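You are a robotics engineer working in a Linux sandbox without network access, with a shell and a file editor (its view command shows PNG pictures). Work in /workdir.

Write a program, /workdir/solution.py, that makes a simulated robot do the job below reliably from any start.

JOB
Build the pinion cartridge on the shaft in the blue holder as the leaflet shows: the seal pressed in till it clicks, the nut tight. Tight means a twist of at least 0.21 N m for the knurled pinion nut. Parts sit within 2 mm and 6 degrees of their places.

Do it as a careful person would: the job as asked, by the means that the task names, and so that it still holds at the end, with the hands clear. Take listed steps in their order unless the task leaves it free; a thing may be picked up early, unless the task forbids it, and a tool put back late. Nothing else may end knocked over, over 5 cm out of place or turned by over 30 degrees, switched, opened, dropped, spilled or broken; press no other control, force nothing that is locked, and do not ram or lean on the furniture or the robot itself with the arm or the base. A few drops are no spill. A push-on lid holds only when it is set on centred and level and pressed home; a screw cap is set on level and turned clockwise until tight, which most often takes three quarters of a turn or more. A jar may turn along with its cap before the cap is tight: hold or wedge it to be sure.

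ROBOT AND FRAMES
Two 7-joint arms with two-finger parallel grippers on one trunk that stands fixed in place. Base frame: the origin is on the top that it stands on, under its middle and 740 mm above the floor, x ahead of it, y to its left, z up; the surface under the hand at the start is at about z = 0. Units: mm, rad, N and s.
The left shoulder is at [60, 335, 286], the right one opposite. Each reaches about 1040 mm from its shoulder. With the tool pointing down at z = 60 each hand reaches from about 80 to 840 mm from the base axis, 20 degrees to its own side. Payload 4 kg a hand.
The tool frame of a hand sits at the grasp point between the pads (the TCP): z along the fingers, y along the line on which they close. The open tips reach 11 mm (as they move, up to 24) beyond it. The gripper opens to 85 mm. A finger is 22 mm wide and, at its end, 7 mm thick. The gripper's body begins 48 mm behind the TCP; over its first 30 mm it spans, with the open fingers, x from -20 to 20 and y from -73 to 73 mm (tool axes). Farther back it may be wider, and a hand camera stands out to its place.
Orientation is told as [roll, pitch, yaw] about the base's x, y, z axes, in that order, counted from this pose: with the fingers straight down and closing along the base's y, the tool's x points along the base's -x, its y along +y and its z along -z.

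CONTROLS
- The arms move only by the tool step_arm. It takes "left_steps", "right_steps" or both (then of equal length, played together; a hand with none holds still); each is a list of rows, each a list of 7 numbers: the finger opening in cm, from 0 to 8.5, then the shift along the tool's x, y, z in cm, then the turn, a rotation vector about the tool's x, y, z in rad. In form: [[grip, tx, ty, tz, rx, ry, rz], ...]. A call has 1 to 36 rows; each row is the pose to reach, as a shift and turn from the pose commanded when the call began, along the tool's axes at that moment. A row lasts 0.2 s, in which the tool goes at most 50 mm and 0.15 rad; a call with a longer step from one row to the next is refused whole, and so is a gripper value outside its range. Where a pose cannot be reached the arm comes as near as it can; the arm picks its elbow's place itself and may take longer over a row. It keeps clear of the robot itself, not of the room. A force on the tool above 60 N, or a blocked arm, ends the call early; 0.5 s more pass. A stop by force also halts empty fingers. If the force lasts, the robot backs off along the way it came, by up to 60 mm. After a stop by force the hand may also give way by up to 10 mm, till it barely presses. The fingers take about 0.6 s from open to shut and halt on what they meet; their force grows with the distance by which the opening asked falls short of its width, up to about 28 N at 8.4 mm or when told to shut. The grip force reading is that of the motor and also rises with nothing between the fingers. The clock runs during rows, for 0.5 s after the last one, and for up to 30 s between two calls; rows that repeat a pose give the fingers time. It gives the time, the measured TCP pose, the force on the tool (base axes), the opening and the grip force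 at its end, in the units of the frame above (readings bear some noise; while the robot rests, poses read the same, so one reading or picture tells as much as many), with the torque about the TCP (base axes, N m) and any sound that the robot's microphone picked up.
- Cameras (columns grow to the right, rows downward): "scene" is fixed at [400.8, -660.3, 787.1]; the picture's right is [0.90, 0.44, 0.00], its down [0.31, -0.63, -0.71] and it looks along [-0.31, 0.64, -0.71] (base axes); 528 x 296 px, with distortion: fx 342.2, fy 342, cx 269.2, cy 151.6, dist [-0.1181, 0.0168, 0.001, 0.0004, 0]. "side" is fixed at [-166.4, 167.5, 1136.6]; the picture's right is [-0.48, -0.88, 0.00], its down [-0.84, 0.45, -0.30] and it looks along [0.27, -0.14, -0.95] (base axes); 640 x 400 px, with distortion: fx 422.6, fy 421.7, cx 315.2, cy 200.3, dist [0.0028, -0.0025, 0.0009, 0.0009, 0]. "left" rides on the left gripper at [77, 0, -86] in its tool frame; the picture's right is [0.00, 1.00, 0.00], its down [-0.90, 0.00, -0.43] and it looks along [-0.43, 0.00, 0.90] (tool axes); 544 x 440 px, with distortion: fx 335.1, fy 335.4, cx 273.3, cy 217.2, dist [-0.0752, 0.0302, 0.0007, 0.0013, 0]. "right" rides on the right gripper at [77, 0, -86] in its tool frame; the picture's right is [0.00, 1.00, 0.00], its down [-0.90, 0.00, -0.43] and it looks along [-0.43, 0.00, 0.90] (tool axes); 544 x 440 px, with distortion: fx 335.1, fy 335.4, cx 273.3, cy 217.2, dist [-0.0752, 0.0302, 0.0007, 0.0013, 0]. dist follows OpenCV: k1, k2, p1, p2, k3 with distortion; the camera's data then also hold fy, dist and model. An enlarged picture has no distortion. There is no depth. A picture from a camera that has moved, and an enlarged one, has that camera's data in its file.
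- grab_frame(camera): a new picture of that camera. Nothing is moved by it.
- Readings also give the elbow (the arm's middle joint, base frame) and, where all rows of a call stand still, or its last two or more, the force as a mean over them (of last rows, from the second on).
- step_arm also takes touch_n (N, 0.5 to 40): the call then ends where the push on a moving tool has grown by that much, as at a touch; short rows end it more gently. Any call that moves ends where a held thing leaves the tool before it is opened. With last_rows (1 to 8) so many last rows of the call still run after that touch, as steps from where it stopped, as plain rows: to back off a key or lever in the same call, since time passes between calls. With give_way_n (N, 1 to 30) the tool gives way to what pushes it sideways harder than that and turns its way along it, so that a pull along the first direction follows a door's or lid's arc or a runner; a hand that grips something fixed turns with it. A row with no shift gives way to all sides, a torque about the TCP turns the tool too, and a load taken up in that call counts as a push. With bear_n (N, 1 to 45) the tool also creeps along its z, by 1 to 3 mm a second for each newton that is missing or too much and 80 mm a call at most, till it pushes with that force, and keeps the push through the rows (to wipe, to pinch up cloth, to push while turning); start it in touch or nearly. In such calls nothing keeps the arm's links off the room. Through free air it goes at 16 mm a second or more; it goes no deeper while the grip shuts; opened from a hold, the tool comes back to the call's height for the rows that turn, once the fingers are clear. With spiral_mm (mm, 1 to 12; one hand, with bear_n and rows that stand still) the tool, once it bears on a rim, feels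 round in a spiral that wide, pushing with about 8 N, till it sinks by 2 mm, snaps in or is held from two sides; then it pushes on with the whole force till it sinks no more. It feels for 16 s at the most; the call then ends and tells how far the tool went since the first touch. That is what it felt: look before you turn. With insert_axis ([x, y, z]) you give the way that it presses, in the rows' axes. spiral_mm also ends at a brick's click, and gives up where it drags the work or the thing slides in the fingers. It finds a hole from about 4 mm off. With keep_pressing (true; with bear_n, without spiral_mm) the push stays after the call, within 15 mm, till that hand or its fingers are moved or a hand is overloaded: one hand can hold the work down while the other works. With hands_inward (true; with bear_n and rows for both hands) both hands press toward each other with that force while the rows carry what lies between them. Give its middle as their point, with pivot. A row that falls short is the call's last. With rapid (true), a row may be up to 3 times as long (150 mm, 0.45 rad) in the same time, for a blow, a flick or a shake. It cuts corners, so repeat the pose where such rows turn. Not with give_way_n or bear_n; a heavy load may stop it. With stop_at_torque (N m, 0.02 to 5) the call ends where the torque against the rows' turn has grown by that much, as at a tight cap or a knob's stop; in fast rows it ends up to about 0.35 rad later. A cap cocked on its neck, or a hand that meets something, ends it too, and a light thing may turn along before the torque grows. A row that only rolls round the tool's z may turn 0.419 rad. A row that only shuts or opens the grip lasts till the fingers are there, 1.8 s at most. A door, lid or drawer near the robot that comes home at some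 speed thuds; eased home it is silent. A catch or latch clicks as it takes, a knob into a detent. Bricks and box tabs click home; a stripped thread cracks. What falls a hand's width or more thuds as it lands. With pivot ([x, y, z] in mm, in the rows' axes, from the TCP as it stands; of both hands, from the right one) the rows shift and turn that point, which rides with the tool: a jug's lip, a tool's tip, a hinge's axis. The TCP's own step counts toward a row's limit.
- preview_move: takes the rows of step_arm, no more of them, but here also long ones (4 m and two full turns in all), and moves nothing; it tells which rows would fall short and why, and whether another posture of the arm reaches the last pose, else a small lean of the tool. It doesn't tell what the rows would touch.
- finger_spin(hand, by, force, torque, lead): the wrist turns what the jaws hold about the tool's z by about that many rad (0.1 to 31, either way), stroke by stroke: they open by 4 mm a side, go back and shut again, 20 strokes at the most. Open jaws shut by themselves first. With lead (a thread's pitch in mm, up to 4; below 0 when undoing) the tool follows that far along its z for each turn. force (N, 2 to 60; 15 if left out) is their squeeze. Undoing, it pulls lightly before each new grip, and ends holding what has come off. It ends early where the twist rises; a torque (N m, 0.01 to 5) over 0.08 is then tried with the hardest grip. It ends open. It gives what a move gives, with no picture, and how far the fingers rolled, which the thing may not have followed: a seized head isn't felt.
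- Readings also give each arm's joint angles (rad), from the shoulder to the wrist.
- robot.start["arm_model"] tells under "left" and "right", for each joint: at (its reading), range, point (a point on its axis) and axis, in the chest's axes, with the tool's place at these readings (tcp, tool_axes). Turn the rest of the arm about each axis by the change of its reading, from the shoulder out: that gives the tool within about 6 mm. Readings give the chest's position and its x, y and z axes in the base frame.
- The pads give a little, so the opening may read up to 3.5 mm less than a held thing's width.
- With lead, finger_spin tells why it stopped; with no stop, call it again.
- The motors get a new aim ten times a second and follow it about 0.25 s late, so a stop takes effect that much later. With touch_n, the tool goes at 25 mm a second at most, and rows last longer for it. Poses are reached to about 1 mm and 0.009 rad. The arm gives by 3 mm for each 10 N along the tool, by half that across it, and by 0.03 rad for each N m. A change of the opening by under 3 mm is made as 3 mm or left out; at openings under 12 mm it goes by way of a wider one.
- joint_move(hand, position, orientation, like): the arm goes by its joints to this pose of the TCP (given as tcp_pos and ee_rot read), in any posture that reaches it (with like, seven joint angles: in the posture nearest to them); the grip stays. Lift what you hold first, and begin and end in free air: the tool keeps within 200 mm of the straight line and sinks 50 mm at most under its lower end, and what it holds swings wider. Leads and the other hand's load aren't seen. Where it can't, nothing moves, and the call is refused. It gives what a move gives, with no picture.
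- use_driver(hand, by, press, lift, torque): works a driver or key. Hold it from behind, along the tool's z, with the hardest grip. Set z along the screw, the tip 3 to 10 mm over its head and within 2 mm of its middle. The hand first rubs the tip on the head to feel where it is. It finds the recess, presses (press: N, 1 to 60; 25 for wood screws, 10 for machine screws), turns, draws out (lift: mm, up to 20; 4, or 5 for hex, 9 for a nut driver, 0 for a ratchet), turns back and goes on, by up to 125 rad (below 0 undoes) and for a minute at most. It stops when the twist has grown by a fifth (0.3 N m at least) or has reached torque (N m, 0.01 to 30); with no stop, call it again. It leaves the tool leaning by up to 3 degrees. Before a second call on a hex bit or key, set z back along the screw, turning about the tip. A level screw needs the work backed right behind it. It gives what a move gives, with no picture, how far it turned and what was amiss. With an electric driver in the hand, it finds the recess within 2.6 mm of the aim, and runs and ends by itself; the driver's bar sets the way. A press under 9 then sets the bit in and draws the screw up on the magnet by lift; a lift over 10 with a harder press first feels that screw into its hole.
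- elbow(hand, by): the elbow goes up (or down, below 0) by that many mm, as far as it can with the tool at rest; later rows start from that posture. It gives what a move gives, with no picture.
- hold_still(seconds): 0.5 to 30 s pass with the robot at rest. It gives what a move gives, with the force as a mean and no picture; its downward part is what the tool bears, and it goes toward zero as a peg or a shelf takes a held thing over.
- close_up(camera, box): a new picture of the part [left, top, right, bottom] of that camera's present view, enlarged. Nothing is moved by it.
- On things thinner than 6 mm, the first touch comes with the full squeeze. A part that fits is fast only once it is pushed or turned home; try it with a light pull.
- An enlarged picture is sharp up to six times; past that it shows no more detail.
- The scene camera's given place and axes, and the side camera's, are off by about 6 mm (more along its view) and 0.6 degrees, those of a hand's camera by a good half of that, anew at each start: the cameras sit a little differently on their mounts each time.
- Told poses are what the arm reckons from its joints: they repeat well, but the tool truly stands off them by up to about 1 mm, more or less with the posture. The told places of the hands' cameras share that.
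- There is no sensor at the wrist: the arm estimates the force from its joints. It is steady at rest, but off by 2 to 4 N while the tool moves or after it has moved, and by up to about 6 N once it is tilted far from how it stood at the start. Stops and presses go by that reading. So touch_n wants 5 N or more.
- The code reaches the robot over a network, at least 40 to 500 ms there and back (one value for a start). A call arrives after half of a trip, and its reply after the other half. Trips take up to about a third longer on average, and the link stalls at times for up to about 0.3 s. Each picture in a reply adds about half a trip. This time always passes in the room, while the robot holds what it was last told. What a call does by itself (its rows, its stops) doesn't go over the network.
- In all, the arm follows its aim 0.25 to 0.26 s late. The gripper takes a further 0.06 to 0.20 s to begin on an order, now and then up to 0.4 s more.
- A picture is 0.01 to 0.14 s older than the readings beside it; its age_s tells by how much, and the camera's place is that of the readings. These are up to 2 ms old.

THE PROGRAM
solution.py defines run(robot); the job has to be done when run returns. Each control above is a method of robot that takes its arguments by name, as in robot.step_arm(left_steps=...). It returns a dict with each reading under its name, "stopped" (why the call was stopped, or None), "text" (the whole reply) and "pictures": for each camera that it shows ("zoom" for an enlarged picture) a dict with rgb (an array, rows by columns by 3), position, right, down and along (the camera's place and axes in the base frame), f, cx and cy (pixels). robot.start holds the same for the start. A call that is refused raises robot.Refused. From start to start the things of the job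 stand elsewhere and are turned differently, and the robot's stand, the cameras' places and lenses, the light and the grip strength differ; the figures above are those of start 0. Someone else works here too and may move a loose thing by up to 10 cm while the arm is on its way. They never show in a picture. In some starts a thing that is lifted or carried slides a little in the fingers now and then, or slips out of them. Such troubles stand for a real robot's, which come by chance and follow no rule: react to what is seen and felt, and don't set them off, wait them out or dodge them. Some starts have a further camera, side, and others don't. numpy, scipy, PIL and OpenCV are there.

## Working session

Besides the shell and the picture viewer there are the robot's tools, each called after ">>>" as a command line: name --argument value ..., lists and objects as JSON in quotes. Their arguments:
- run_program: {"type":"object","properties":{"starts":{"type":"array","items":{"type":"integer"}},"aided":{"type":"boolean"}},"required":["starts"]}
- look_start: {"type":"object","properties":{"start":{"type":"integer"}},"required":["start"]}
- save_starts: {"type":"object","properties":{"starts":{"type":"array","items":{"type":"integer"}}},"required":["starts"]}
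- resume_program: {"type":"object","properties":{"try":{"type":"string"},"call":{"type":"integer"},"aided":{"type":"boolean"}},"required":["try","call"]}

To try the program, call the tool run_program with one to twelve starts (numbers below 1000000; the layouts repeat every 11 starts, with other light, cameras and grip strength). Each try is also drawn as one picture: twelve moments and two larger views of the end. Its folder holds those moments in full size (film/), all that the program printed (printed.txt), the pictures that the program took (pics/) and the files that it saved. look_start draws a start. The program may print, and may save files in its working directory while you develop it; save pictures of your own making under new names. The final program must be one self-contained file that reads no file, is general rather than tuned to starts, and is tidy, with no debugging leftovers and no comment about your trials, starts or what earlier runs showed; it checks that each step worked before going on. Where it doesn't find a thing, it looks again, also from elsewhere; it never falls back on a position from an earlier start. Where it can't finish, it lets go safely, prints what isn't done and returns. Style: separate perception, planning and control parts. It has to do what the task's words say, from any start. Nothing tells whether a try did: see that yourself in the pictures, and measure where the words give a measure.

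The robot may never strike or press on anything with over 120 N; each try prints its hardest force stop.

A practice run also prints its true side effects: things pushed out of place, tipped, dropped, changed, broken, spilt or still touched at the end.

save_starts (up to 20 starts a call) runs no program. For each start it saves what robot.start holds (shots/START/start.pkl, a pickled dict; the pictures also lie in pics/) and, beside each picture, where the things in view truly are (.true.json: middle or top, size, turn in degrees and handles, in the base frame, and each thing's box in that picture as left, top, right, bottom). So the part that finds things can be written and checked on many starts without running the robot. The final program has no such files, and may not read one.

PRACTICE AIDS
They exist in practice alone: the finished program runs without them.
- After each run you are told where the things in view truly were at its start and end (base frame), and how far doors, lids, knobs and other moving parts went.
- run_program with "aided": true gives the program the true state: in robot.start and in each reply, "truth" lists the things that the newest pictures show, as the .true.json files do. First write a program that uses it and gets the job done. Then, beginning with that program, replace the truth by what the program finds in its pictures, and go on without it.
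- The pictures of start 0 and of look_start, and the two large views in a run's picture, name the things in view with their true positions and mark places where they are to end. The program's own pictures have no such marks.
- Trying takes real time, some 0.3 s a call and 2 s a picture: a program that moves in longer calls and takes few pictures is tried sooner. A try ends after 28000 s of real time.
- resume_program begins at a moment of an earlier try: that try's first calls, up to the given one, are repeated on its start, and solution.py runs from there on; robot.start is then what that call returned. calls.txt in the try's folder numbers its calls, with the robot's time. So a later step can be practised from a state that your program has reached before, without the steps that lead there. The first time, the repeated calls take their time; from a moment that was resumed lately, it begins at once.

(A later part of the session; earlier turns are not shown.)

```bash
cd /workdir && cat src/vision.py src/scout.py
```

```text
import cv2
from copy import copy
from scipy.optimize import least_squares
from scipy.ndimage import gaussian_filter1d
from parts import *
from plan import *

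CAMERA_AXES = rot([0, -CAMERA_PITCH, 0]) @ np.array([[0., -1., 0.], [1., 0., 0.], [0., 0., 1.]])


def camera_pose(tcp, axes, mount):
    """Place and axes (right, down, along) of a hand's camera; mount holds its small shift and turn in the tool."""
    return tcp + axes @ (CAMERA_PLACE + mount[:3]), axes @ rot(mount[3:]) @ CAMERA_AXES


def fit_mount(shots):
    """The camera's mount, the shaft's tip and how many shots agree, from (tcp, axes, seen) shots of the tip."""
    def misses(x):
        rows = []
        for tcp, axes, seen in shots:
            eye, camera = camera_pose(tcp, axes, x[:6])
            rows.append(((x[6:] - eye) @ camera - seen) / [0.2, 0.2, 0.5])
        return np.concatenate(rows + [x[:3] / 4, x[3:6] / 0.006, [(x[8] - SHAFT_TOP) / 0.2]])
    eye, camera = camera_pose(*shots[0][:2], np.zeros(6))
    found = least_squares(misses, [0] * 6 + list(eye + camera @ shots[0][2]), x_scale='jac')
    worst = np.abs(found.fun[:-7]).reshape(-1, 3).max(1)
    if worst.max() > 2.5 and len(shots) > 3:
        return fit_mount([shot for shot, miss in zip(shots, worst) if miss < worst.max()])
    return found.x[:6], found.x[6:], len(shots)


def circle(count):
    angles = (np.arange(count) + 0.5) * 2 * np.pi / count
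    return np.stack([np.cos(angles), np.sin(angles), np.zeros(count)], 1)


def tilted(tilt):
    return rot([tilt[0], tilt[1], 0])


@dataclass
class Sighting:
    """A turned part as fitted to a picture: the middle of its foot, its tilt and how well its edges match."""
    foot: np.ndarray
    tilt: np.ndarray
    match: float
    ring_match: np.ndarray

    @property
    def score(self):
        """Like match, but low as soon as one of the edges is missing."""
        return (self.match + self.ring_match.min()) / 2


class View:
    """A picture together with the pose of its camera in the base frame."""

    def __init__(self, picture, pose=None):
        self.lens = {key: picture.get(key) for key in ('f', 'fy', 'cx', 'cy', 'dist')}
        self.eye, self.axes = pose or (np.array(picture['position'], float),
                                       np.column_stack([picture[key] for key in ('right', 'down', 'along')]))
        self.rgb = np.asarray(picture['rgb'], np.float32)
        # The square root evens out the contrast of dark and bright parts.
        self.tone = np.sqrt((self.rgb + 6) / (np.percentile(self.rgb, 75) + 6)).astype(np.float32)

    def unsquashed(self, middle, squash):
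        """The view in which a thing squashed about its middle has its own shape again."""
        view = copy(self)
        view.eye, view.axes = middle + np.linalg.solve(squash, self.eye - middle), squash.T @ self.axes
        return view

    def project(self, points):
        x, y, z = np.moveaxis((points - self.eye) @ self.axes, -1, 0)
        z = np.maximum(z, 0.4 * np.hypot(x, y) + 1e-6)
        x, y, lens = x / z, y / z, self.lens
        if lens['dist'] is not None:
            k1, k2, p1, p2, k3 = lens['dist']
            rr = x * x + y * y
            radial = 1 + rr * (k1 + rr * (k2 + rr * k3))
            x, y = (x * radial + 2 * p1 * x * y + p2 * (rr + 2 * x * x),
                    y * radial + p1 * (rr + 2 * y * y) + 2 * p2 * x * y)
        return np.stack([lens['f'] * x + lens['cx'], (lens['fy'] or lens['f']) * y + lens['cy']], -1)

    def level(self, point, height):
        """Where the line of sight through a point has this height; a thing's direction is surer than its distance."""
        return self.eye + (point - self.eye) * (self.eye[2] - height) / (self.eye[2] - point[2])

    def inside(self, pixels, border=2):
        return ((pixels >= border) & (pixels < np.array(self.rgb.shape[1::-1]) - 1 - border)).all(-1)

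    def scale(self, point):
        """Pixels to the mm at this point."""
        return self.lens['f'] / max((point - self.eye) @ self.axes[:, 2], 1.0)

    @staticmethod
    def sample(image, pixels):
        pixels = pixels.astype(np.float32)
        flat = pixels.reshape(-1, pixels.shape[-2], 2)
        values = cv2.remap(image, flat, None, cv2.INTER_LINEAR, borderMode=cv2.BORDER_REPLICATE)
        return values.reshape(pixels.shape[:-1] + image.shape[2:])

    def plan(self, middle, half, pitch, image):
        """The picture laid onto a level square about middle; rows run along y, columns along x."""
        steps = np.arange(-round(half / pitch), round(half / pitch) + 1) * pitch
        pixels = self.project(middle + np.stack([*np.meshgrid(steps, steps), np.zeros((len(steps),) * 2)], -1))
        blur = 0.45 * max(self.scale(middle) * pitch, 1.2)
        return self.sample(cv2.GaussianBlur(image, (0, 0), blur), pixels), self.inside(pixels), steps


class RingSearch:
    """Scores every place on a level square by how well a part's circular edges fit the picture there."""

    def __init__(self, view, middle, half, pitch):
        self.view, self.middle, self.pitch, self.cache = view, middle, pitch, {}
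        plan, seen, self.steps = view.plan(middle, half, pitch, view.tone)
        gx, gy = (cv2.Sobel(plan, cv2.CV_32F, dx, 1 - dx) / 8 for dx in (1, 0))
        xx, yy, xy = (gx * gx).mean(2), (gy * gy).mean(2), (gx * gy).mean(2)
        weight = cv2.erode(seen.astype(np.float32), None) / (xx + yy + 0.02 ** 2)
        self.fields = (xx - yy) * weight, 2 * xy * weight

    def ring(self, radius):
        key = round(radius / self.pitch, 1)
        if key not in self.cache:
            y, x = np.mgrid[(slice(-int(key) - 2, int(key) + 3),) * 2]
            band = np.maximum(1 - np.abs(np.hypot(x, y) - key), 0)
            angle = 2 * np.arctan2(y, x)
            self.cache[key] = sum(
                cv2.filter2D(field, -1, (wave * band / band.sum()).astype(np.float32), borderType=cv2.BORDER_CONSTANT)
                for field, wave in zip(self.fields, (np.cos(angle), np.sin(angle))))
        return self.cache[key]

    def score(self, rings, height):
        """The score map for a part whose foot stands at this height."""
        eye, total = self.view.eye, 0
        nadir = (eye[:2] - self.middle[:2] - self.steps[0]) / self.pitch
        for radius, z in rings:
            grow = (eye[2] - self.middle[2]) / max(eye[2] - height - z, 20)
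            warp = np.column_stack([grow * np.eye(2), nadir * (1 - grow)])
            total = total + cv2.warpAffine(self.ring(radius * grow), warp, self.fields[0].shape,
                                           flags=cv2.INTER_LINEAR | cv2.WARP_INVERSE_MAP)
        return total / len(rings)

    def peaks(self, rings, height, count=1, within=np.inf):
        """The best places for the part's foot, each with its score."""
        score = self.score(rings, height)
        near = np.hypot(*np.meshgrid(self.steps, self.steps)) <= within
        rows, columns = np.nonzero((score >= cv2.dilate(score * near, np.ones((7, 7)))) & near)
        return [(score[rows[i], columns[i]], np.array([self.middle[0] + self.steps[columns[i]],
                                                       self.middle[1] + self.steps[rows[i]], height]))
                for i in np.argsort(-score[rows, columns])[:count]]


def fit_rings(view, rings, foot, tilt=(0, 0), rise=2.0, sway=0.001):
    """Refine a part's pose on its circular edges; rise (mm) and sway (rad) tell how far height and tilt are in doubt."""
    rings = np.asarray(rings, float)
    shape = rings[:, :1, None] * circle(72) + rings[:, 1:, None] * UP
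    pivot = rings[:, 1].mean() * UP
    scale = view.scale(foot + pivot)
    image = cv2.GaussianBlur(view.tone, (0, 0), 0.7 if scale < 3 else 1.0)
    first = np.array([*(foot + tilted(tilt) @ pivot), *tilt], float)
    state, prior = first.copy(), np.diag(1 / np.array([50, 50, rise, sway, sway]) ** 2)
    snug = max(0.2 * scale, 0.6)

    def pixels_at(s):
        return view.project((shape - pivot) @ tilted(s[3:]).T + s[:3])
    for window in snug * np.array([3.5, 2.5, 2, 1.5, 1.2, 1.2]):
        pixels = pixels_at(state)
        along = unit(np.roll(pixels, -1, 1) - np.roll(pixels, 1, 1) + 1e-9)
        normal = along[..., ::-1] * [1, -1]
        offsets = np.arange(-np.ceil(4 * window) - 2, np.ceil(4 * window) + 3) / 2
        lines = pixels[..., None, :] + offsets[:, None] * normal[..., None, :]
        sides = [view.sample(image, lines + side * along[..., None, :]) for side in (-1, 0, 1)]
        profile = sum(sides) / 3
        across = np.sqrt(((profile[..., 2:, :] - profile[..., :-2, :]) ** 2).mean(-1))
        skew = np.sqrt(((sides[2] - sides[0])[..., 1:-1, :] ** 2).mean(-1)) / 2
        before, here, after = across[..., :-2], across[..., 1:-1], across[..., 2:]
        crest = (here >= before) & (here > after) & (skew[..., 1:-1] < 0.5 * here)
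        shift = offsets[2:-2] + 0.25 * (before - after) / np.minimum(before - 2 * here + after, -1e-9)
        merit = crest * here ** 2 / (here ** 2 + 0.012 ** 2) * view.inside(pixels)[..., None]
        best = (merit * np.sqrt(here) / (1 + (shift / window) ** 4)).argmax(-1)[..., None]
        miss, merit = (np.take_along_axis(a, best, -1)[..., 0] for a in (shift, merit))
        miss = np.where(merit > 0, miss, 0)
        steps = np.diag([0.1, 0.1, 0.1, 0.002, 0.002])
        jac = np.stack([((pixels_at(state + s) - pixels) * normal).sum(-1).ravel() / s.sum() for s in steps], 1)
        weight = (merit / (1 + (miss / window) ** 2) ** 2).ravel() / (3 * snug ** 2)
        state += np.linalg.solve(jac.T * weight @ jac + prior, jac.T @ (weight * miss.ravel()) + prior @ (first - state))
    match = (merit * (np.abs(miss) < 1.5 * snug)).mean(1)
    return Sighting(state[:3] - tilted(state[3:]) @ pivot, state[3:], match.mean(), match)


def locate(view, rings, near, within, heights=(0,), **doubt):
    """The best fit of a part whose foot is within this distance of near, at one of these heights above it."""
    rings = np.asarray(rings, float)
    middle = near + rings[:, 1].max() * UP
    pitch = max(1 / view.scale(middle), 0.35, within / 150)
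    search = RingSearch(view, middle, within + 1.2 * rings[:, 0].max() + 0.5 * np.ptp(rings[:, 1]) + 3, pitch)
    peaks = [peak for height in heights for peak in search.peaks(rings, near[2] + height, 2, within + np.ptp(heights))]
    peaks.sort(key=lambda peak: -peak[0])
    fits = [fit_rings(view, rings, foot, **doubt) for _, foot in peaks[:3]]
    return max(fits, key=lambda fit: fit.match, default=Sighting(near, np.zeros(2), 0.0, np.zeros(len(rings))))


def sixfold_peak(score):
    """The angle, within a sixth of a turn, at which a score taken round a circle peaks, and its mean there."""
    folded = score.reshape(6, -1).mean(0)
    return (folded.argmax() + 0.5) * 2 * np.pi / len(score), folded.max()


def spline_phase(view, tip):
    """Where the shaft's splines point, from the bright ridges of their lead-ins."""
    radius, height = SPLINE_RIDGE
    points = np.append(tip[:2], height) + (radius + np.array([-0.5, 0, 0.5]))[:, None, None] * circle(720)
    tone = gaussian_filter1d(view.sample(view.tone, view.project(points)).mean((0, 2)), 2, mode='wrap')
    ridge = np.maximum(tone - np.maximum(np.roll(tone, 11), np.roll(tone, -11)), 0)
    return sixfold_peak(gaussian_filter1d(ridge / (ridge + 0.15), 3, mode='wrap'))


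def hole_phase(view, part, sighting):
    """Where a part's bolt holes lie, from their outlines."""
    radius, height, size = part.holes
    turn, image = tilted(sighting.tilt), cv2.GaussianBlur(view.tone, (0, 0), 1.0)
    middles = radius * circle(720)[:, None] + height * UP
    inner, outer = (view.sample(image, view.project((middles + r * circle(24)) @ turn.T + sighting.foot))
                    for r in (size - 0.35, size + 0.35))
    step = ((outer - inner) ** 2).mean(-1)
    return sixfold_peak((step / (step + 0.05 ** 2)).mean(1))


def tint_of(rgb):
    red, green, blue = np.moveaxis(rgb / (rgb.mean(-1, keepdims=True) + 12), -1, 0)
    glare = np.interp(rgb.mean(-1), [150, 220], [0, 0.2])
    return np.select([(blue - red > 0.45) & (blue - green > 0.2), green - np.maximum(red, blue) > 0.14,
                      red - green > 0.36, np.minimum(red, green) - blue > 0.36 - glare],
                     ['blue', 'green', 'red', 'brass'], 'grey')


def has_tints(view, part, sighting):
    """Whether the part's colours show where they should."""
    turn = tilted(sighting.tilt)
    return all((tint_of(view.sample(view.rgb, view.project((radius * circle(36) + z * UP) @ turn.T + sighting.foot)))
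                == tint).mean() > 0.35 for radius, z, tint in part.tints)


def lies_on(view, part, seat):
    """Whether the part shows level and centred with its foot at this point."""
    fit = locate(view, part.rings, seat, 1.5, rise=2.5, sway=0.01)
    log('on shaft', fit.score, fit.foot - seat)  # dbg
    off = fit.foot - seat
    return (fit.score - 0.06 * max(off[2] - 1, 0) > part.likeness and np.hypot(*off[:2]) < 2.2 and abs(off[2]) < 3.4
            and has_tints(view, part, fit))


def find_holder(view):
    """The middle and the turn of the blue square plate, if all of it shows."""
    plan, seen, steps = view.plan(view.eye * [1, 1, 0] + 8 * UP, 500, 1.5, view.rgb)
    blue = cv2.morphologyEx(((tint_of(plan) == 'blue') & seen).astype(np.uint8), cv2.MORPH_OPEN, np.ones((3, 3)))
    blue = cv2.morphologyEx(blue, cv2.MORPH_CLOSE, np.ones((5, 5)))
    for outline in cv2.findContours(blue, cv2.RETR_EXTERNAL, cv2.CHAIN_APPROX_NONE)[0]:
        middle, sides, angle = cv2.minAreaRect(outline)
        filled = cv2.contourArea(cv2.convexHull(outline)) / (np.prod(sides) + 1)
        if np.abs(1.5 * np.array(sides) - HOLDER_SIDE).max() < 11 and filled > 0.8:
            return view.eye[:2] + steps[0] + 1.5 * np.array(middle), np.radians(angle)
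    return None


def candidates(view, parts):
    """Places in a wide picture where one of these parts may lie, the likeliest first."""
    ahead = view.eye - view.axes[:, 2] * (view.eye[2] - 12) / view.axes[2, 2]
    search = RingSearch(view, ahead, 0.9 * view.eye[2], 1.0)
    peaks = [peak for part in parts for peak in search.peaks(part.rings, part.shelf, 3) if peak[0] > 0.42]
    return [foot for _, foot in sorted(peaks, key=lambda peak: -peak[0])]


def recognise(view, near):
    """Which part most likely lies about here in an enlarged picture, where its foot is, and how sure that is."""
    guesses = []
    for part in LEAFLET_ORDER:
        fit = locate(view, part.rings, np.append(near[:2], part.shelf), 12, list({0.0, -part.shelf}), rise=6)
        score = (fit.match - 0.008 * abs(fit.foot[2] - part.shelf) - 0.3 * (fit.ring_match.min() < 0.3)
                 - 0.3 * (not has_tints(view, part, fit)))
        if score > 0.45: log('recognise', near, part.name, score, fit.ring_match, fit.foot[2])  # dbg
        guesses.append((part, fit.foot, score))
    return max(guesses, key=lambda guess: guess[2])
from control import *
from vision import *
from tactics import *


class Scout:
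    """Takes the hands, and with them the cameras, to where they are needed."""

    def __init__(self, robot, planner, arms, bench, tactics):
        self.robot, self.planner, self.arms, self.bench, self.tactics = robot, planner, arms, bench, tactics
        self.mounts = {}

    def go(self, arm, postures):
        """Take the arm to the first of these postures, after moving the other one out of the way of all."""
        idle = self.arms[HANDS[arm.hand == 'left']]
        way = np.linspace(self.planner.posture[arm.hand], postures[0], 5)
        for rest in self.planner.rests(idle.hand, np.vstack([way[1:], postures]))[:4]:
            with suppress(Trouble):
                idle.travel(rest)
                break
        arm.travel(postures[0])

    def take(self, stances, opening=None):
        """Go to the start of the best stance to which there is a way; returns its arm and the stance."""
        for _ in range(min(len(stances), 5)):
            stance = min(stances, key=self.planner.effort)
            arm = self.arms[stance.hand]
            try:
                arm.grip(opening or arm.opening)
                self.go(arm, stance.postures)
                return arm, stance
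            except Dropped:
                raise
            except Trouble:
                log('take failed', sys.exc_info()[1], stance.postures[0])  # dbg
                self.planner.missed.append(stance.postures[0])
        raise Trouble('no arm can get there')

    def look(self, arm, point=None, radius=None):
        """A picture from the resting hand; enlarged about a point if one is given."""
        arm.call('hold_still', seconds=0.5)
        return self.picture(arm, point, radius)

    def picture(self, arm, point=None, radius=None):
        pose = camera_pose(arm.tcp, arm.axes, self.mounts.get(arm.hand, np.zeros(6)))
        if point is None:
            return View(self.robot.grab_frame(camera=arm.hand)['pictures'][arm.hand], pose)
        whole = View(self.robot.start['pictures'][arm.hand], pose)
        size = np.array(whole.rgb.shape[1::-1])
        half = size / 2 * np.clip(2 * radius * whole.scale(point) / size[1], 1 / 6, 0.99)
        middle = np.clip(whole.project(point), half, size - half)
        box = [int(round(v)) for v in (*(middle - half), *(middle + half))]
        return View(self.robot.close_up(camera=arm.hand, box=box)['pictures']['zoom'], pose)

    def outlooks(self, hand):
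        """Random postures from which the hand's camera looks down on the bench, with the camera's poses."""
        planner, kin, count = self.planner, self.planner.arms[hand], 1500
        draw = planner.random.uniform
        tcp = draw((*planner.room[0], 235), (*planner.room[1], 310), (count, 3))
        axes = rot(draw(-np.pi, np.pi, (count, 1)) * UP) @ TOOL_DOWN @ rot(draw(0.15, 0.7, (count, 1)) * [0, 1, 0])
        reach = np.linalg.norm(tcp - kin.hand * axes[:, :, 2] - kin.shoulder, axis=1)
        q = kin.seeds(tcp, axes, *np.zeros((2, count)))[(reach > 250) & (reach < 710)]
        q = q[kin.slack(q) > 0.15]
        q = q[planner.gap(hand, q, hand_balls(85), np.vstack([planner.things, planner.tower]), table=True) > 30]
        _, _, tcp, axes = kin.forward(q)
        return q, tcp + axes @ CAMERA_PLACE, axes @ CAMERA_AXES

    def chances(self, eyes, cameras, spots, hand=None):
        """The chance that a thing at each spot is made out from each camera pose; with hand, past the robot too."""
        rays = spots - eyes[:, None]
        x, y, z = np.moveaxis(rays @ cameras, -1, 0)
        framed = (np.abs(x) < 0.72 * z) & (y > -0.56 * z) & ((y < 0.08 * z) | (y < 0.42 * z) & (np.abs(x) < 0.22 * z))
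        chance = framed * np.interp(-unit(rays)[..., 2], np.cos(np.radians([48, 38, 24])), [0, 0.5, 0.92])
        if hand:
            idle = HANDS[hand == 'left']
            bodies = np.vstack([self.planner.body(idle, self.planner.posture[idle]), MAST_BALLS])
            posts = np.vstack([self.planner.fixed_posts, self.planner.tower])
            for eye, row in zip(eyes, chance):
                line = eye + np.linspace(0.1, 0.97, 12)[:, None] * (spots[row > 0] - eye)[:, None]
                row[row > 0] *= np.minimum(post_gap(line, posts).min((1, 2)), ball_gap(line, bodies).min((1, 2))) > 15
        return chance

    def next_outlook(self, spots, weights):
        """Move one of the cameras to where it stands to find the most for the way; returns its arm."""
        planner, options = self.planner, []
        for hand in HANDS:
            q, eyes, cameras = self.outlooks(hand)
            way = 1.5 + planner.travel(q, planner.posture[hand])
            best = np.argsort(-(self.chances(eyes, cameras, spots) @ weights) / way)[:40]
            gains = self.chances(eyes[best], cameras[best], spots, hand) @ weights / way[best]
            options += [(gain, hand, posture) for gain, posture in zip(gains, q[best])]
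        for _, hand, posture in sorted(options, key=lambda option: -option[0])[:10]:
            with suppress(Trouble):
                self.arms[hand].grip(85)
                self.go(self.arms[hand], posture[None])
                return self.arms[hand]
        raise Trouble('there is no place to look from')

    def scan(self, arm, view, parts):
        """Take a close look at whatever in the view may be one of these parts, and note where they lie."""
        bench, tried = self.bench, []
        for near in candidates(view, parts):
            known = tried + list(bench.places.values())
            if any(np.hypot(*(near - foot)[:2]) < 22 for foot in known) or not bench.may_hold_part(near):
                continue
            tried.append(near)
            part, foot, score = recognise(self.picture(arm, near + 15 * UP, 48), near)
            if score > (0.85 if part in bench.places else 0.52) and part not in bench.fitted:
                fallen = part in bench.first_places and foot[2] < part.shelf / 2
                bench.note(part, view.level(foot, 0.0 if fallen else part.shelf))
            if all(part in bench.places for part in parts):
                return

    def search(self, parts, views=12):
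        """Look over the bench, from one place after another, till the holder and these parts are found."""
        bench = self.bench
        spots = np.mgrid[-150:520:30, -900:901:30, 10:11].reshape(3, -1).T.astype(float)
        spots = spots[post_gap(spots, self.planner.fixed_posts).min(1) > 15]
        unseen = np.ones(len(spots))
        for _ in range(views):
            missing = [part for part in parts if part not in bench.places]
            if bench.tip is not None and not missing:
                return
            weights = unseen * bench.likelihood(spots, missing)
            wanted = weights > 0.02 * weights.max()
            arm = self.next_outlook(spots[wanted], weights[wanted])
            view = self.look(arm)
            holder = find_holder(view) if bench.tip is None else None
            log('survey', arm.hand, view.eye, holder)  # dbg
            if holder:
                bench.note_holder(*holder)
            self.scan(arm, view, missing)
            unseen *= 1 - self.chances(view.eye[None], view.axes[None], spots, arm.hand)[0]

    def calibrate(self, hand):
        """Learn how the hand's camera sits, from several views of the shaft's tip, if that is within its reach."""
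        stances = self.tactics.round_tip(hand)
        if not stances:
            return
        arm, stance = self.take(stances, 85)
        tip, shots = self.bench.tip, []
        for k, (tcp, axes) in enumerate(zip(stance.points, stance.turns)):
            arm.move(tcp, axes)
            if k == 2:
                continue
            view = self.look(arm, tip, 18 if shots else 30)
            seen = locate(view, TIP_RINGS, tip, 8 if shots else 16, (-5, 0, 5), rise=10)
            log('calib', seen.foot, seen.match)  # dbg
            if seen.match > 0.7:
                tip = seen.foot
                shots.append((arm.tcp, arm.axes, (seen.foot - view.eye) @ view.axes))
        mount, tip, agreeing = fit_mount(shots) if shots else (None, None, 0)
        log('calibrated', hand, len(shots), mount, tip, agreeing)  # dbg
        if agreeing < 5:
            raise Trouble("the shaft's tip did not show clearly")
        self.mounts[hand] = mount
        self.bench.tip = np.append(tip[:2], SHAFT_TOP)
        self.bench.update()
```

```bash
cd /workdir && cat src/plan.py src/kin.py src/dbg.py; cat ed.py lg.py mr.py
```

```text
from dataclasses import dataclass, replace
from scipy.sparse.csgraph import dijkstra
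from kin import *

# Balls (x, y, z, radius) in the tool frame that enclose the wrist, the gripper's body and its cameras.
HAND_BALLS = np.array([
    (0, 0, -310, 52), (0, 0, -265, 46), (0, 0, -220, 45), (0, 0, -175, 45), (0, 0, -135, 42),
    (0, 0, -105, 38), (0, 0, -72, 24), (64, -30, -148, 24), (64, 0, -148, 26), (64, 30, -148, 24),
    (85, 0, -97, 21), (58, 0, -112, 14), (-40, 0, -100, 30)], float)
# The trunk as upright posts (x, y, radius, bottom, top) and its leaning mast as balls.
TRUNK_POSTS = np.array([(0, 0, 52, 0, 65), (0, 0, 34, 0, 104), (44, 0, 30, 76, 104), (-42, 0, 30, 76, 104),
                        (-85, 0, 38, 76, 120)], float)
MAST_BALLS = np.vstack([np.linspace((0, 0, 110, 27), (-161, 0, 715, 30), 20), (-114, 0, 818, 95)])
CAMERA_PLACE = np.array([77., 0., -86.])
CAMERA_PITCH = np.radians(25.5)
PAD_HALF_WIDTH = 11.0
NO_POSTS = np.zeros((0, 5))


def tip_reach(opening):
    """How far the finger tips stand out beyond the TCP at this opening."""
    return np.interp(opening, [20, 30, 40, 50, 60, 70, 85], [24.1, 23.6, 22.5, 21.0, 19.0, 16.2, 11.0])


def hand_balls(opening, load=None):
    """The hand with its fingers at this opening, and a load (radius, depth below the tips) if any."""
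    half, tip = opening / 2, tip_reach(opening)
    finger = np.array([(0, 26 + half / 2, -62, 24), (0, half + 13, tip - 46, 19)] + [
        (x, half + y, tip - z, r) for x, y, z, r in
        ((-5, 5, 20, 9), (5, 5, 20, 9), (-6.5, 3.5, 6, 6), (6.5, 3.5, 6, 6))])
    balls = [HAND_BALLS, finger, finger * [1, -1, 1, 1]]
    if load is not None:
        radius, depth = load
        balls.append([((radius - 8) * np.cos(a), (radius - 8) * np.sin(a), tip + depth - 6, 10)
                      for a in np.arange(10) * np.pi / 5])
    return np.vstack(balls)


def parked(roll):
    """Postures with the hand well above the bench, facing all ways."""
    shapes = ((0.15, 1.65, 1.34), (-0.1, 1.45, 1.79), (0.35, 1.3, 1.49), (-0.15, 0.9, 1.9), (0.15, 0.4, 0.5))
    return np.array([(turn, a, 0, b, 0, c, np.clip(roll, -2.6, 2.6))
                     for turn in np.radians(np.arange(-160, 161, 20)) for a, b, c in shapes])


def post_gap(points, posts):
    """Distance of points (..., 3) from each upright post."""
    across = np.hypot(points[..., None, 0] - posts[:, 0], points[..., None, 1] - posts[:, 1]) - posts[:, 2]
    along = np.maximum(posts[:, 3] - points[..., None, 2], points[..., None, 2] - posts[:, 4])
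    return np.hypot(np.maximum(across, 0), np.maximum(along, 0)) + np.minimum(np.maximum(across, along), 0)


def ball_gap(points, balls):
    square = (points ** 2).sum(-1)[..., None] - 2 * points @ balls[:, :3].T + (balls[:, :3] ** 2).sum(1)
    return np.sqrt(np.maximum(square, 0)) - balls[:, 3]


@dataclass
class Stance:
    """A way for one hand to do something: the tool's place and axes and the arm's posture at each waypoint."""
    hand: str
    yaw: float
    lean: float
    points: np.ndarray
    turns: np.ndarray
    postures: np.ndarray
    cost: float


class Planner:
    """Chooses postures and joint paths that keep clear of the robot, the work and the room."""

    def __init__(self, start):
        self.arms = {h: Kinematics(start['arm_model'][h], start['chest position']) for h in HANDS}
        self.posture = {h: np.array(start[h + '_joint angles']) for h in HANDS}
        self.fixed_posts = np.vstack([TRUNK_POSTS] + [(*k.shoulder[:2], 48, 0, 290) for k in self.arms.values()])
        self.random = np.random.default_rng(0)
        self.things = NO_POSTS
        self.tower = NO_POSTS
        self.whim = 0.0          # weight of chance in the choice of stances, raised to try a step another way
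        self.missed = []         # postures to which no way was found
        self.floor = 140.0
        self.strip = np.array([0., 300.])
        self.room = np.array([[-60., -450.], [480., 450.]])
        for hand in HANDS:
            centres, radii = self.balls(hand, self.posture[hand], hand_balls(85))
            self.allow(centres[0, :, :2] - radii[:, None] - 30)
            self.allow(centres[0, :, :2] + radii[:, None] + 30)

    def allow(self, points):
        """Widen the floor area within which the arms may move."""
        points = np.vstack([self.room, points])
        self.room = np.array([points.min(0), points.max(0)])

    def balls(self, hand, q, shape):
        places, _, tcp, axes = self.arms[hand].forward(q)
        share = np.linspace(0, 1, 7)[:, None]
        upper = places[:, 1, None] + share * (places[:, 3] - places[:, 1])[:, None]
        fore = places[:, 3, None] + share[1:-1] * (places[:, 5] - places[:, 3])[:, None]
        tool = tcp[:, None] + shape[:, :3] @ axes.transpose(0, 2, 1)
        radii = np.concatenate([[56, 52, 47, 47, 47, 47, 56, 50, 45, 45, 45, 48], shape[:, 3]])
        return np.concatenate([upper, fore, tool], 1), radii

    def body(self, hand, q):
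        centres, radii = self.balls(hand, q, hand_balls(85))
        return np.column_stack([centres.reshape(-1, 3), np.tile(radii, len(centres))])

    def gap(self, hand, q, shape, posts, others=None, table=False):
        """Least clearance of each posture; others are further balls, such as the other arm."""
        centres, radii = self.balls(hand, q, shape)
        other = self.arms[HANDS[hand == 'left']]
        balls = np.vstack([MAST_BALLS, (*other.shoulder, 58)] + ([] if others is None else [others]))
        gaps = np.minimum(ball_gap(centres, balls).min(-1), (self.room[1] - centres[..., :2]).min(-1))
        gaps = np.minimum(gaps, (centres[..., :2] - self.room[0]).min(-1))
        # The leaflet's stand may rise beyond the parts, on either side of the bench.
        beyond = np.maximum(centres[..., 0] - self.strip[1], self.strip[0] - centres[..., 0])
        gaps = np.minimum(gaps, np.maximum(0.45 * centres[..., 2] - 0.89 * beyond, centres[..., 2] - 270))
        low = slice(7, None)
        gaps[:, low] = np.minimum(gaps[:, low], post_gap(centres[:, low], np.vstack([self.fixed_posts, posts])).min(-1))
        own = np.linalg.norm(centres[:, 12:, None] - centres[:, None, :5], axis=-1) - radii[:5]
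        gaps[:, 12:] = np.minimum(gaps[:, 12:], own.min(-1))
        if table:
            gaps = np.minimum(gaps, centres[..., 2] - self.floor)
        return (gaps - radii).min(1)

    def sees(self, eyes, targets, posts):
        """Whether the lines from the eyes to the targets pass the robot's fixed parts and these posts."""
        line = eyes[:, None] + np.linspace(0, 1, 25)[:, None] * (targets - eyes)[:, None]
        return np.minimum(post_gap(line, np.vstack([self.fixed_posts, posts])).min((1, 2)),
                          ball_gap(line, MAST_BALLS).min((1, 2)))

    def stances(self, hand, yaws, leans, waypoints, shape, posts, penalty=None):
        """Workable stances, cheapest first; waypoints(axes, leans) gives the TCP's places and the tool's axes."""
        kin = self.arms[hand]
        yaws, leans = (a.ravel() for a in np.meshgrid(yaws, leans))
        axes = rot(yaws[:, None] * UP) @ TOOL_DOWN @ rot(leans[:, None] * [0, 1, 0])
        points, turns = waypoints(axes[:, None], leans[:, None])
        turns = np.broadcast_to(turns, points.shape + (3,))
        extra = self.whim * self.random.random(len(yaws)) + (0 if penalty is None else penalty(leans))
        pick, swivel, wrist = (a.ravel() for a in np.meshgrid(
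            np.arange(len(yaws)), np.radians([0, -20, 20, -45, 45]), [0, 1]))
        reach = np.linalg.norm(points - kin.hand * turns[..., 2] - kin.shoulder, axis=-1)
        within = ((reach > 235) & (reach < kin.upper + kin.fore + 5)).all(1)[pick]
        if not within.any():
            return []
        pick, swivel = pick[within], swivel[within]
        q = kin.seeds(points[pick, 0], turns[pick, 0], swivel, wrist[within])
        keep = kin.slack(q) > -0.03
        pick, q, cost = pick[keep], q[keep, None], (extra[pick] + 1.2 * np.abs(swivel))[keep]
        gap = np.full(len(pick), np.inf)
        for k in range(points.shape[1]):
            if not len(pick):
                return []
            step, miss = kin.solve(q[:, -1], points[pick, k], turns[pick, k], 6)
            gap = np.minimum(gap, self.gap(hand, step, shape, posts))
            keep = (miss < 0.5) & (kin.slack(step) > 0.03) & (step[:, 3] > 0.25) & (gap > 2)
            q = np.concatenate([q, step[:, None]], 1)[keep]
            pick, cost, gap = pick[keep], cost[keep], gap[keep]
        q = q[:, 1:]
        cost = (cost + 8 * np.maximum(0.25 - kin.slack(q).min(1), 0) + 4 * np.maximum(0.7 - q[:, :, 3].min(1), 0)
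                + 3 * np.maximum(1 - gap / 20, 0) ** 2 + 2 * np.maximum(0.25 - np.abs(q[:, :, 1::4]).min((1, 2)), 0)
                + 0.7 * (q[:, 0, 5] < 0))
        return [Stance(hand, yaws[pick[i]], leans[pick[i]], points[pick[i]], turns[pick[i]], q[i], cost[i])
                for i in np.argsort(cost)]

    @staticmethod
    def travel(a, b):
        change = np.abs(np.asarray(a) - b)
        return 0.3 * change.max(-1) + 0.15 * change.sum(-1)

    def misses(self, stance):
        return sum(np.abs(stance.postures[0] - posture).max() < 0.2 for posture in self.missed)

    def effort(self, stance):
        """The stance's own cost together with that of the way to it."""
        return stance.cost + 0.35 * self.travel(stance.postures[0], self.posture[stance.hand]) + 6 * self.misses(stance)

    def route(self, hand, goal, shape, posts):
        """Postures whose straight joins lead clear from the present posture to the goal, or None."""
        kin, start = self.arms[hand], self.posture[hand]
        idle = HANDS[hand == 'left']
        others = self.body(idle, self.posture[idle])

        def gap(q):
            return self.gap(hand, q, shape, posts, others, table=True)
        ends = np.array([start, goal])
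        end_gaps = gap(ends)

        def passes(a, b, margin):
            line = np.linspace(a, b, int(np.abs(a - b).max() / 0.04) + 2)
            away = np.abs(line[:, None] - ends).max(-1)
            return (gap(line) >= np.minimum(margin, (end_gaps - 3 + 60 * away).min(1))).all()
        _, _, tcp, axes = kin.forward(ends)
        raised = np.vstack([kin.solve(ends, tcp + rise * UP, axes, 6)[0] for rise in (50, 110, 200)])
        for margin, count in ((25, 0), (25, 150), (12, 500)):
            drawn = start + self.random.random((count, 1)) * (goal - start)
            drawn += self.random.normal(0, 1, (count, 7)) * self.random.uniform(0.1, 0.7, (count, 1))
            nodes = np.vstack([raised, drawn, parked(ends[:, 6].mean())[:count]])
            nodes = np.vstack([ends, nodes[(kin.slack(nodes) > 0.06) & (nodes[:, 3] > 0.25) & (gap(nodes) > margin)]])
            lengths, checked = self.travel(nodes[:, None], nodes) + 0.2, set()
            for _ in range(400):
                total, before = dijkstra(lengths, indices=0, return_predecessors=True)
                if np.isinf(total[1]):
                    break
                chain = [1]
                while chain[0]:
                    chain.insert(0, before[chain[0]])
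                for a, b in zip(chain, chain[1:]):
                    if (a, b) not in checked and not passes(nodes[a], nodes[b], margin):
                        lengths[a, b] = lengths[b, a] = np.inf
                        break
                    checked.add((a, b))
                else:
                    return self.split(hand, nodes[chain])
        return None

    def split(self, hand, nodes):
        """Cut the joins until the tool stays near the straight line between the ends of each."""
        legs = []
        for a, b in zip(nodes, nodes[1:]):
            tcp = self.arms[hand].forward(np.linspace(a, b, 11))[2]
            bulge = np.linalg.norm(tcp - np.linspace(tcp[0], tcp[-1], 11), axis=1).max()
            direct = bulge < 140 and tcp[:, 2].min() > min(tcp[0, 2], tcp[-1, 2]) - 30
            legs += [b] if direct else self.split(hand, [a, (a + b) / 2, b])
        return legs

    def rests(self, hand, busy):
        """Resting postures of a hand that leave room for the other arm's postures, best first."""
        others = self.body(HANDS[hand == 'left'], busy)
        now = self.posture[hand]
        q = np.vstack([now, parked(now[6])])
        centres, radii = self.balls(hand, q, hand_balls(85))
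        apart = (ball_gap(centres[:, 2:], others).min(-1) - radii[2:]).min(1)
        clear = self.gap(hand, q, hand_balls(85), np.vstack([self.things, self.tower]), table=True)
        clear[0] = np.inf
        inward = np.maximum(1 - centres[:, -1, 1] / self.arms[hand].shoulder[1], 0)
        cost = self.travel(q, now) + 6 * np.maximum(1 - apart / 110, 0) ** 2
        cost[1:] += 0.5 + inward[1:] + (centres[1:, -1, 2] > 800)
        return [q[i] for i in np.argsort(cost) if apart[i] > 12 and clear[i] > 20]
import numpy as np
from scipy.spatial.transform import Rotation
HANDS = ('left', 'right')
UP = np.array([0., 0., 1.])
TOOL_DOWN = np.diag([-1., 1., -1.])


def rot(vector):
    return Rotation.from_rotvec(vector).as_matrix()


def rotvec(matrix):
    return Rotation.from_matrix(matrix).as_rotvec()


def from_rpy(angles):
    return Rotation.from_euler('xyz', angles).as_matrix() @ TOOL_DOWN


def to_rpy(axes):
    return Rotation.from_matrix(axes @ TOOL_DOWN.T).as_euler('xyz')


def tool_axes(yaw, lean=0.0):
    """Fingers down, leaning about their closing line; a positive lean lifts the camera's side."""
    return rot([0, 0, yaw]) @ TOOL_DOWN @ rot([0, lean, 0])


def wrap(angle, period=2 * np.pi):
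    return (angle + period / 2) % period - period / 2


def unit(vector):
    return vector / np.linalg.norm(vector, axis=-1, keepdims=True)


class Kinematics:
    """One arm as a product of turns about its joint axes; all methods take batches."""

    def __init__(self, model, chest):
        turn, shift = np.eye(3), np.array(chest, float)
        points, axes = [], []
        for axis, point, reading in zip(model['axis'], model['point'], model['at']):
            axis, point = unit(np.array(axis)), np.array(point)
            points.append(turn @ point + shift)
            axes.append(turn @ axis)
            back = rot(-reading * axis)
            shift, turn = shift + turn @ (point - back @ point), turn @ back
        self.points, self.axes = np.array(points), np.array(axes)
        self.tcp = turn @ model['tcp'] + shift
        self.tool = Rotation.from_matrix(turn @ np.array(model['tool_axes']).T).as_matrix()
        self.low, self.high = np.array(model['range']).T
        self.signs = np.sign(self.axes.sum(1))
        self.cross = np.array([np.cross(np.eye(3), axis) for axis in self.axes])
        self.shoulder = np.append(self.points[0, :2], self.points[1, 2])
        self.upper, self.fore = np.diff(self.points[1::2, 2])
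        self.hand = self.tcp[2] - self.points[5, 2]

    def forward(self, q):
        """Joint places (n, 7, 3), joint axes (n, 7, 3), TCP (n, 3) and tool axes (n, 3, 3)."""
        q = np.atleast_2d(q)
        turn, shift = np.tile(np.eye(3), (len(q), 1, 1)), np.zeros((len(q), 3))
        places, axes = np.empty((2, len(q), 7, 3))
        for j, (point, cross) in enumerate(zip(self.points, self.cross)):
            places[:, j], axes[:, j] = turn @ point + shift, turn @ self.axes[j]
            angle = q[:, j, None, None]
            turn = turn @ (np.eye(3) + np.sin(angle) * cross + (1 - np.cos(angle)) * (cross @ cross))
            shift = places[:, j] - turn @ point
        return places, axes, turn @ self.tcp + shift, turn @ self.tool

    def solve(self, q, tcp, axes, rounds=4):
        """Postures near q for the poses given, and how many mm each one misses by."""
        q = np.array(np.atleast_2d(q))
        for done in range(rounds + 1):
            places, joint_axes, at, turned = self.forward(q)
            twist = np.cross(turned, axes + 0 * turned, axis=1).sum(2) / 2
            error = np.concatenate([tcp - at, 300 * twist], 1)
            if done == rounds:
                return q, np.linalg.norm(error, axis=1)
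            jac = np.concatenate([np.cross(joint_axes, at[:, None] - places), 300 * joint_axes], 2)
            gram = jac.transpose(0, 2, 1) @ jac + 25 * np.eye(6)
            q += np.clip((jac @ np.linalg.solve(gram, error[..., None]))[..., 0], -0.4, 0.4)

    def seeds(self, tcp, axes, swivel, flip_wrist):
        """Closed-form postures that leave out the small sideways offsets of the links."""
        reach = tcp - self.hand * axes[:, :, 2] - self.shoulder
        length = np.clip(np.linalg.norm(reach, axis=1), 150, self.upper + self.fore - 0.5)
        along = unit(reach)
        side = unit(np.cross(UP, along))
        out = np.cos(swivel)[:, None] * np.cross(along, side) + np.sin(swivel)[:, None] * side
        lift = np.arccos((self.upper ** 2 + length ** 2 - self.fore ** 2) / (2 * self.upper * length))
        bend = np.arccos((length ** 2 - self.upper ** 2 - self.fore ** 2) / (2 * self.upper * self.fore))
        z = np.cos(lift)[:, None] * along + np.sin(lift)[:, None] * out
        y = np.cross(out, along)
        upper = np.stack([np.cross(y, z), y, z], 2)
        wrist = (upper @ rot(bend[:, None] * [0, 1, 0])).transpose(0, 2, 1) @ axes @ self.tool.T

        def zyz(m, flip):
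            sign = 1 - 2 * flip
            return [np.arctan2(sign * m[:, 1, 2], sign * m[:, 0, 2]), sign * np.arccos(np.clip(m[:, 2, 2], -1, 1)),
                    np.arctan2(sign * m[:, 2, 1], -sign * m[:, 2, 0])]
        return np.stack(zyz(upper, 0) + [bend] + zyz(wrist, flip_wrist), 1) * self.signs

    def slack(self, q):
        """Angle left to the nearest joint limit."""
        return np.minimum(q - self.low, self.high - q).min(-1)
import pickle
import time
import re
import os
import sys
from control import *
LOG = open('log.txt', 'a', buffering=1)
RESUME = None
NAMES = dict(zip(LEAFLET_ORDER, ['brass depth shim', 'large bearing cone', 'large bearing cup', 'black spacer sleeve', 'red bearing cage', 'small bearing cup', 'small bearing cone', 'black oil slinger', 'green oil seal', 'splined drive flange', 'pinion washer', 'knurled pinion nut']))


def log(*a):
    print(*[np.round(x, 3 if x.size == 6 else 2).tolist() if isinstance(x, np.ndarray) else (round(float(x), 3) if isinstance(x, (float, np.floating)) else x) for x in a], file=LOG)


def caller_tag():
    f, names, part = sys._getframe(2), [], None
    while f:
        if f.f_code.co_name not in ('picture', 'look'):
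            names.append(f.f_code.co_name)
        if part is None and f.f_code.co_name != 'scan' and isinstance(f.f_locals.get('part'), Part):
            part = f.f_locals['part']
        f = f.f_back
    return names[0] + (' ' + part.name if part else '')


class Spy:
    """Logs every call."""
    def __init__(self, robot):
        self.r, self.start, self.Refused, self.truth, self.n, self.last = robot, robot.start, robot.Refused, {}, 0, robot.start
        self.note(robot.start)

    def note(self, r):
        for t in r.get('truth') or []:
            self.truth[t['name']] = t

    def __getattr__(self, name):
        def f(**k):
            self.n += 1
            try:
                r = getattr(self.r, name)(**k)
            except self.Refused as e:
                log(self.n, name, 'REFUSED', e)
                raise
            self.note(r)
            if 'left_tcp_pos' in r:
                self.last = r
                h = k.get('hand') or ('left' if 'left_steps' in k else 'right')
                o = {a: b for a, b in k.items() if not a.endswith('_steps') and a not in ('hand', 'position', 'orientation', 'like')}
                snd = [l for l in r['text'].split('\n') if not re.match(r'(left|right|time_s|chest|truth)', l)]
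                log('  ', self.n, name, h, o or '', 't', r['time_s'], r[h + '_tcp_pos'], r[h + '_ee_rot'], 'F', r[h + '_ft_force'], 'w', r[h + '_gripper_width'], r[h + '_grip_force'], ' | '.join(snd)[:400])
            else:
                tag = caller_tag()
                for cam, p in r.get('pictures', {}).items():
                    p = dict(p, tag=tag, camera=k['camera'], truth=r.get('truth'), reading={a: b for a, b in self.last.items() if a.startswith(('left', 'right', 'time'))})
                    p['rgb'] = None
                    pickle.dump(p, open(f'v{self.n:03d}.pkl', 'wb'))
                    t = [t for t in r.get('truth') or [] for q, n in NAMES.items() if n == t['name'] and tag.endswith(' ' + q.name)]
                    log('  ', self.n, name, k, tag)
                    if t:
                        log('    truth', self.n, [t[0][a] for a in ('centre', 'yaw', 'tilt', 'foot_top_z')])
            return r
        return f


def spy(robot):
    if RESUME:
        ck = pickle.load(open(RESUME, 'rb'))
        robot.start = {**ck['start'], **{k: v for k, v in robot.start.items() if k != 'pictures'}}
    return Spy(robot)


def checkpoint(job, robot, steps):
    b = job.bench
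    named = lambda d: {p.name: f for p, f in d.items()}
    k = 16 - len(steps)
    pickle.dump(dict(n=robot.n, left=len(steps) - 1, start=robot.start, tip=b.tip, mouth=b.mouth, phase=b.phase, hy=b.holder_yaw, places=named(b.places), first=named(b.first_places), last=named(b.last_places), fitted=[p.name for p in b.fitted], mounts=job.scout.mounts, room=job.planner.room, strip=job.planner.strip), open(f'ck_{k}.pk', 'wb'))
    log('===== DONE', steps[0][0], 'ck', k, 'call', robot.n, 't', robot.last['time_s'], 'cpu', round(time.process_time()))


def resume(job, robot, steps):
    if not RESUME:
        return steps
    ck, b, pl = pickle.load(open(RESUME, 'rb')), job.bench, job.planner
    robot.n = ck['n']
    by = {p.name: p for p in LEAFLET_ORDER}
    b.tip, b.phase, b.holder_yaw = ck['tip'], ck['phase'], ck['hy']
    b.places, b.first_places, b.last_places = ({by[n]: f for n, f in ck[k].items()} for k in ('places', 'first', 'last'))
    b.mouth = ck.get('mouth', b.mouth)
    b.fitted = [by[n] for n in ck['fitted']]
    job.scout.mounts, pl.room, pl.strip, pl.floor = ck['mounts'], ck['room'], ck['strip'], 0
    b.update()
    return steps[-ck['left']:]


def nut_truth(job):
    r = job.scout.robot
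    if not r.truth:
        return ''
    r.grab_frame(camera=min(job.arms.values(), key=lambda a: np.linalg.norm(a.tcp - job.bench.tip)).hand)
    return [r.truth[n][k] for n, k in ((NAMES[NUT], 'yaw'), (NAMES[NUT], 'foot_top_z'), ('pinion shaft', 'yaw'))]
def sub(f,pairs):
    t=open('/workdir/src/%s.py'%f).read()
    for a,b in pairs:
        if isinstance(a,tuple):
            i=t.index(a[0]); j=t.index(a[1],i) if a[1] else len(t)
            t=t[:i]+b+t[j:]
        else:
            assert t.count(a)==1,(f,a,t.count(a))
            t=t.replace(a,b)
    open('/workdir/src/%s.py'%f,'w').write(t)
import sys,re,glob
r,_,s=sys.argv[1].partition('_'); f=glob.glob('runs/%03d_start%s/log.txt'%(int(r),s or '*'))[0]; a=sys.argv[2] if len(sys.argv)>2 else ''; b=sys.argv[3] if len(sys.argv)>3 and sys.argv[3] else 'ZZZZ'; calls=len(sys.argv)>4
on=False
for l in open(f):
    if not on and re.search(a,l): on=True
    elif on and re.search(b,l): break
    if on and (calls or not l.startswith('  ')) and not re.search('hold_still|close_up|grab_frame',l):
        l=re.sub(r'(\.\d\d\d)\d+',r'\1',l.rstrip()); l=re.sub(r'; the commanded pose.*?(\||$)','',l).replace('step_arm ','').replace(', ',',').replace('the force on the tool changed by as much as was asked','touch')
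        print(l[:330])
import re,sys,glob,pickle,os
from mont import *
def rundir(run):
    a,_,b=str(run).partition('_')
    return glob.glob('runs/%03d_start%s'%(int(a),b or '*'))[0]
def load_run(run):
    run=rundir(run)
    out={}
    num=lambda f:int(re.search(r'\d+',os.path.basename(f)).group())
    pics=sorted([g for g in glob.glob(run+'/pics/*.png') if num(g)>0],key=num); vs=sorted(glob.glob(run+'/v*.pkl'),key=num)
    for f,g in zip(vs[::-1],pics[::-1]):
        p=pickle.load(open(f,'rb')); p['rgb']=cv2.imread(g)[:,:,::-1].copy(); out[num(f)]=p
    out=dict(sorted(out.items()))
    return out
if __name__=='__main__':
    o=load_run(sys.argv[1]); pat=sys.argv[2] if len(sys.argv)>2 else ''
    import re
    o={n:p for n,p in o.items() if re.search(pat,'%d %s'%(n,p['tag']))}
    cols=int(sys.argv[3]) if len(sys.argv)>3 else 4; w=int(sys.argv[4]) if len(sys.argv)>4 else 408
    mont([p['rgb'] for p in o.values()],cols,size=(w,int(w*440/544)),labels=['%d %s'%(n,p['tag']) for n,p in o.items()])
```

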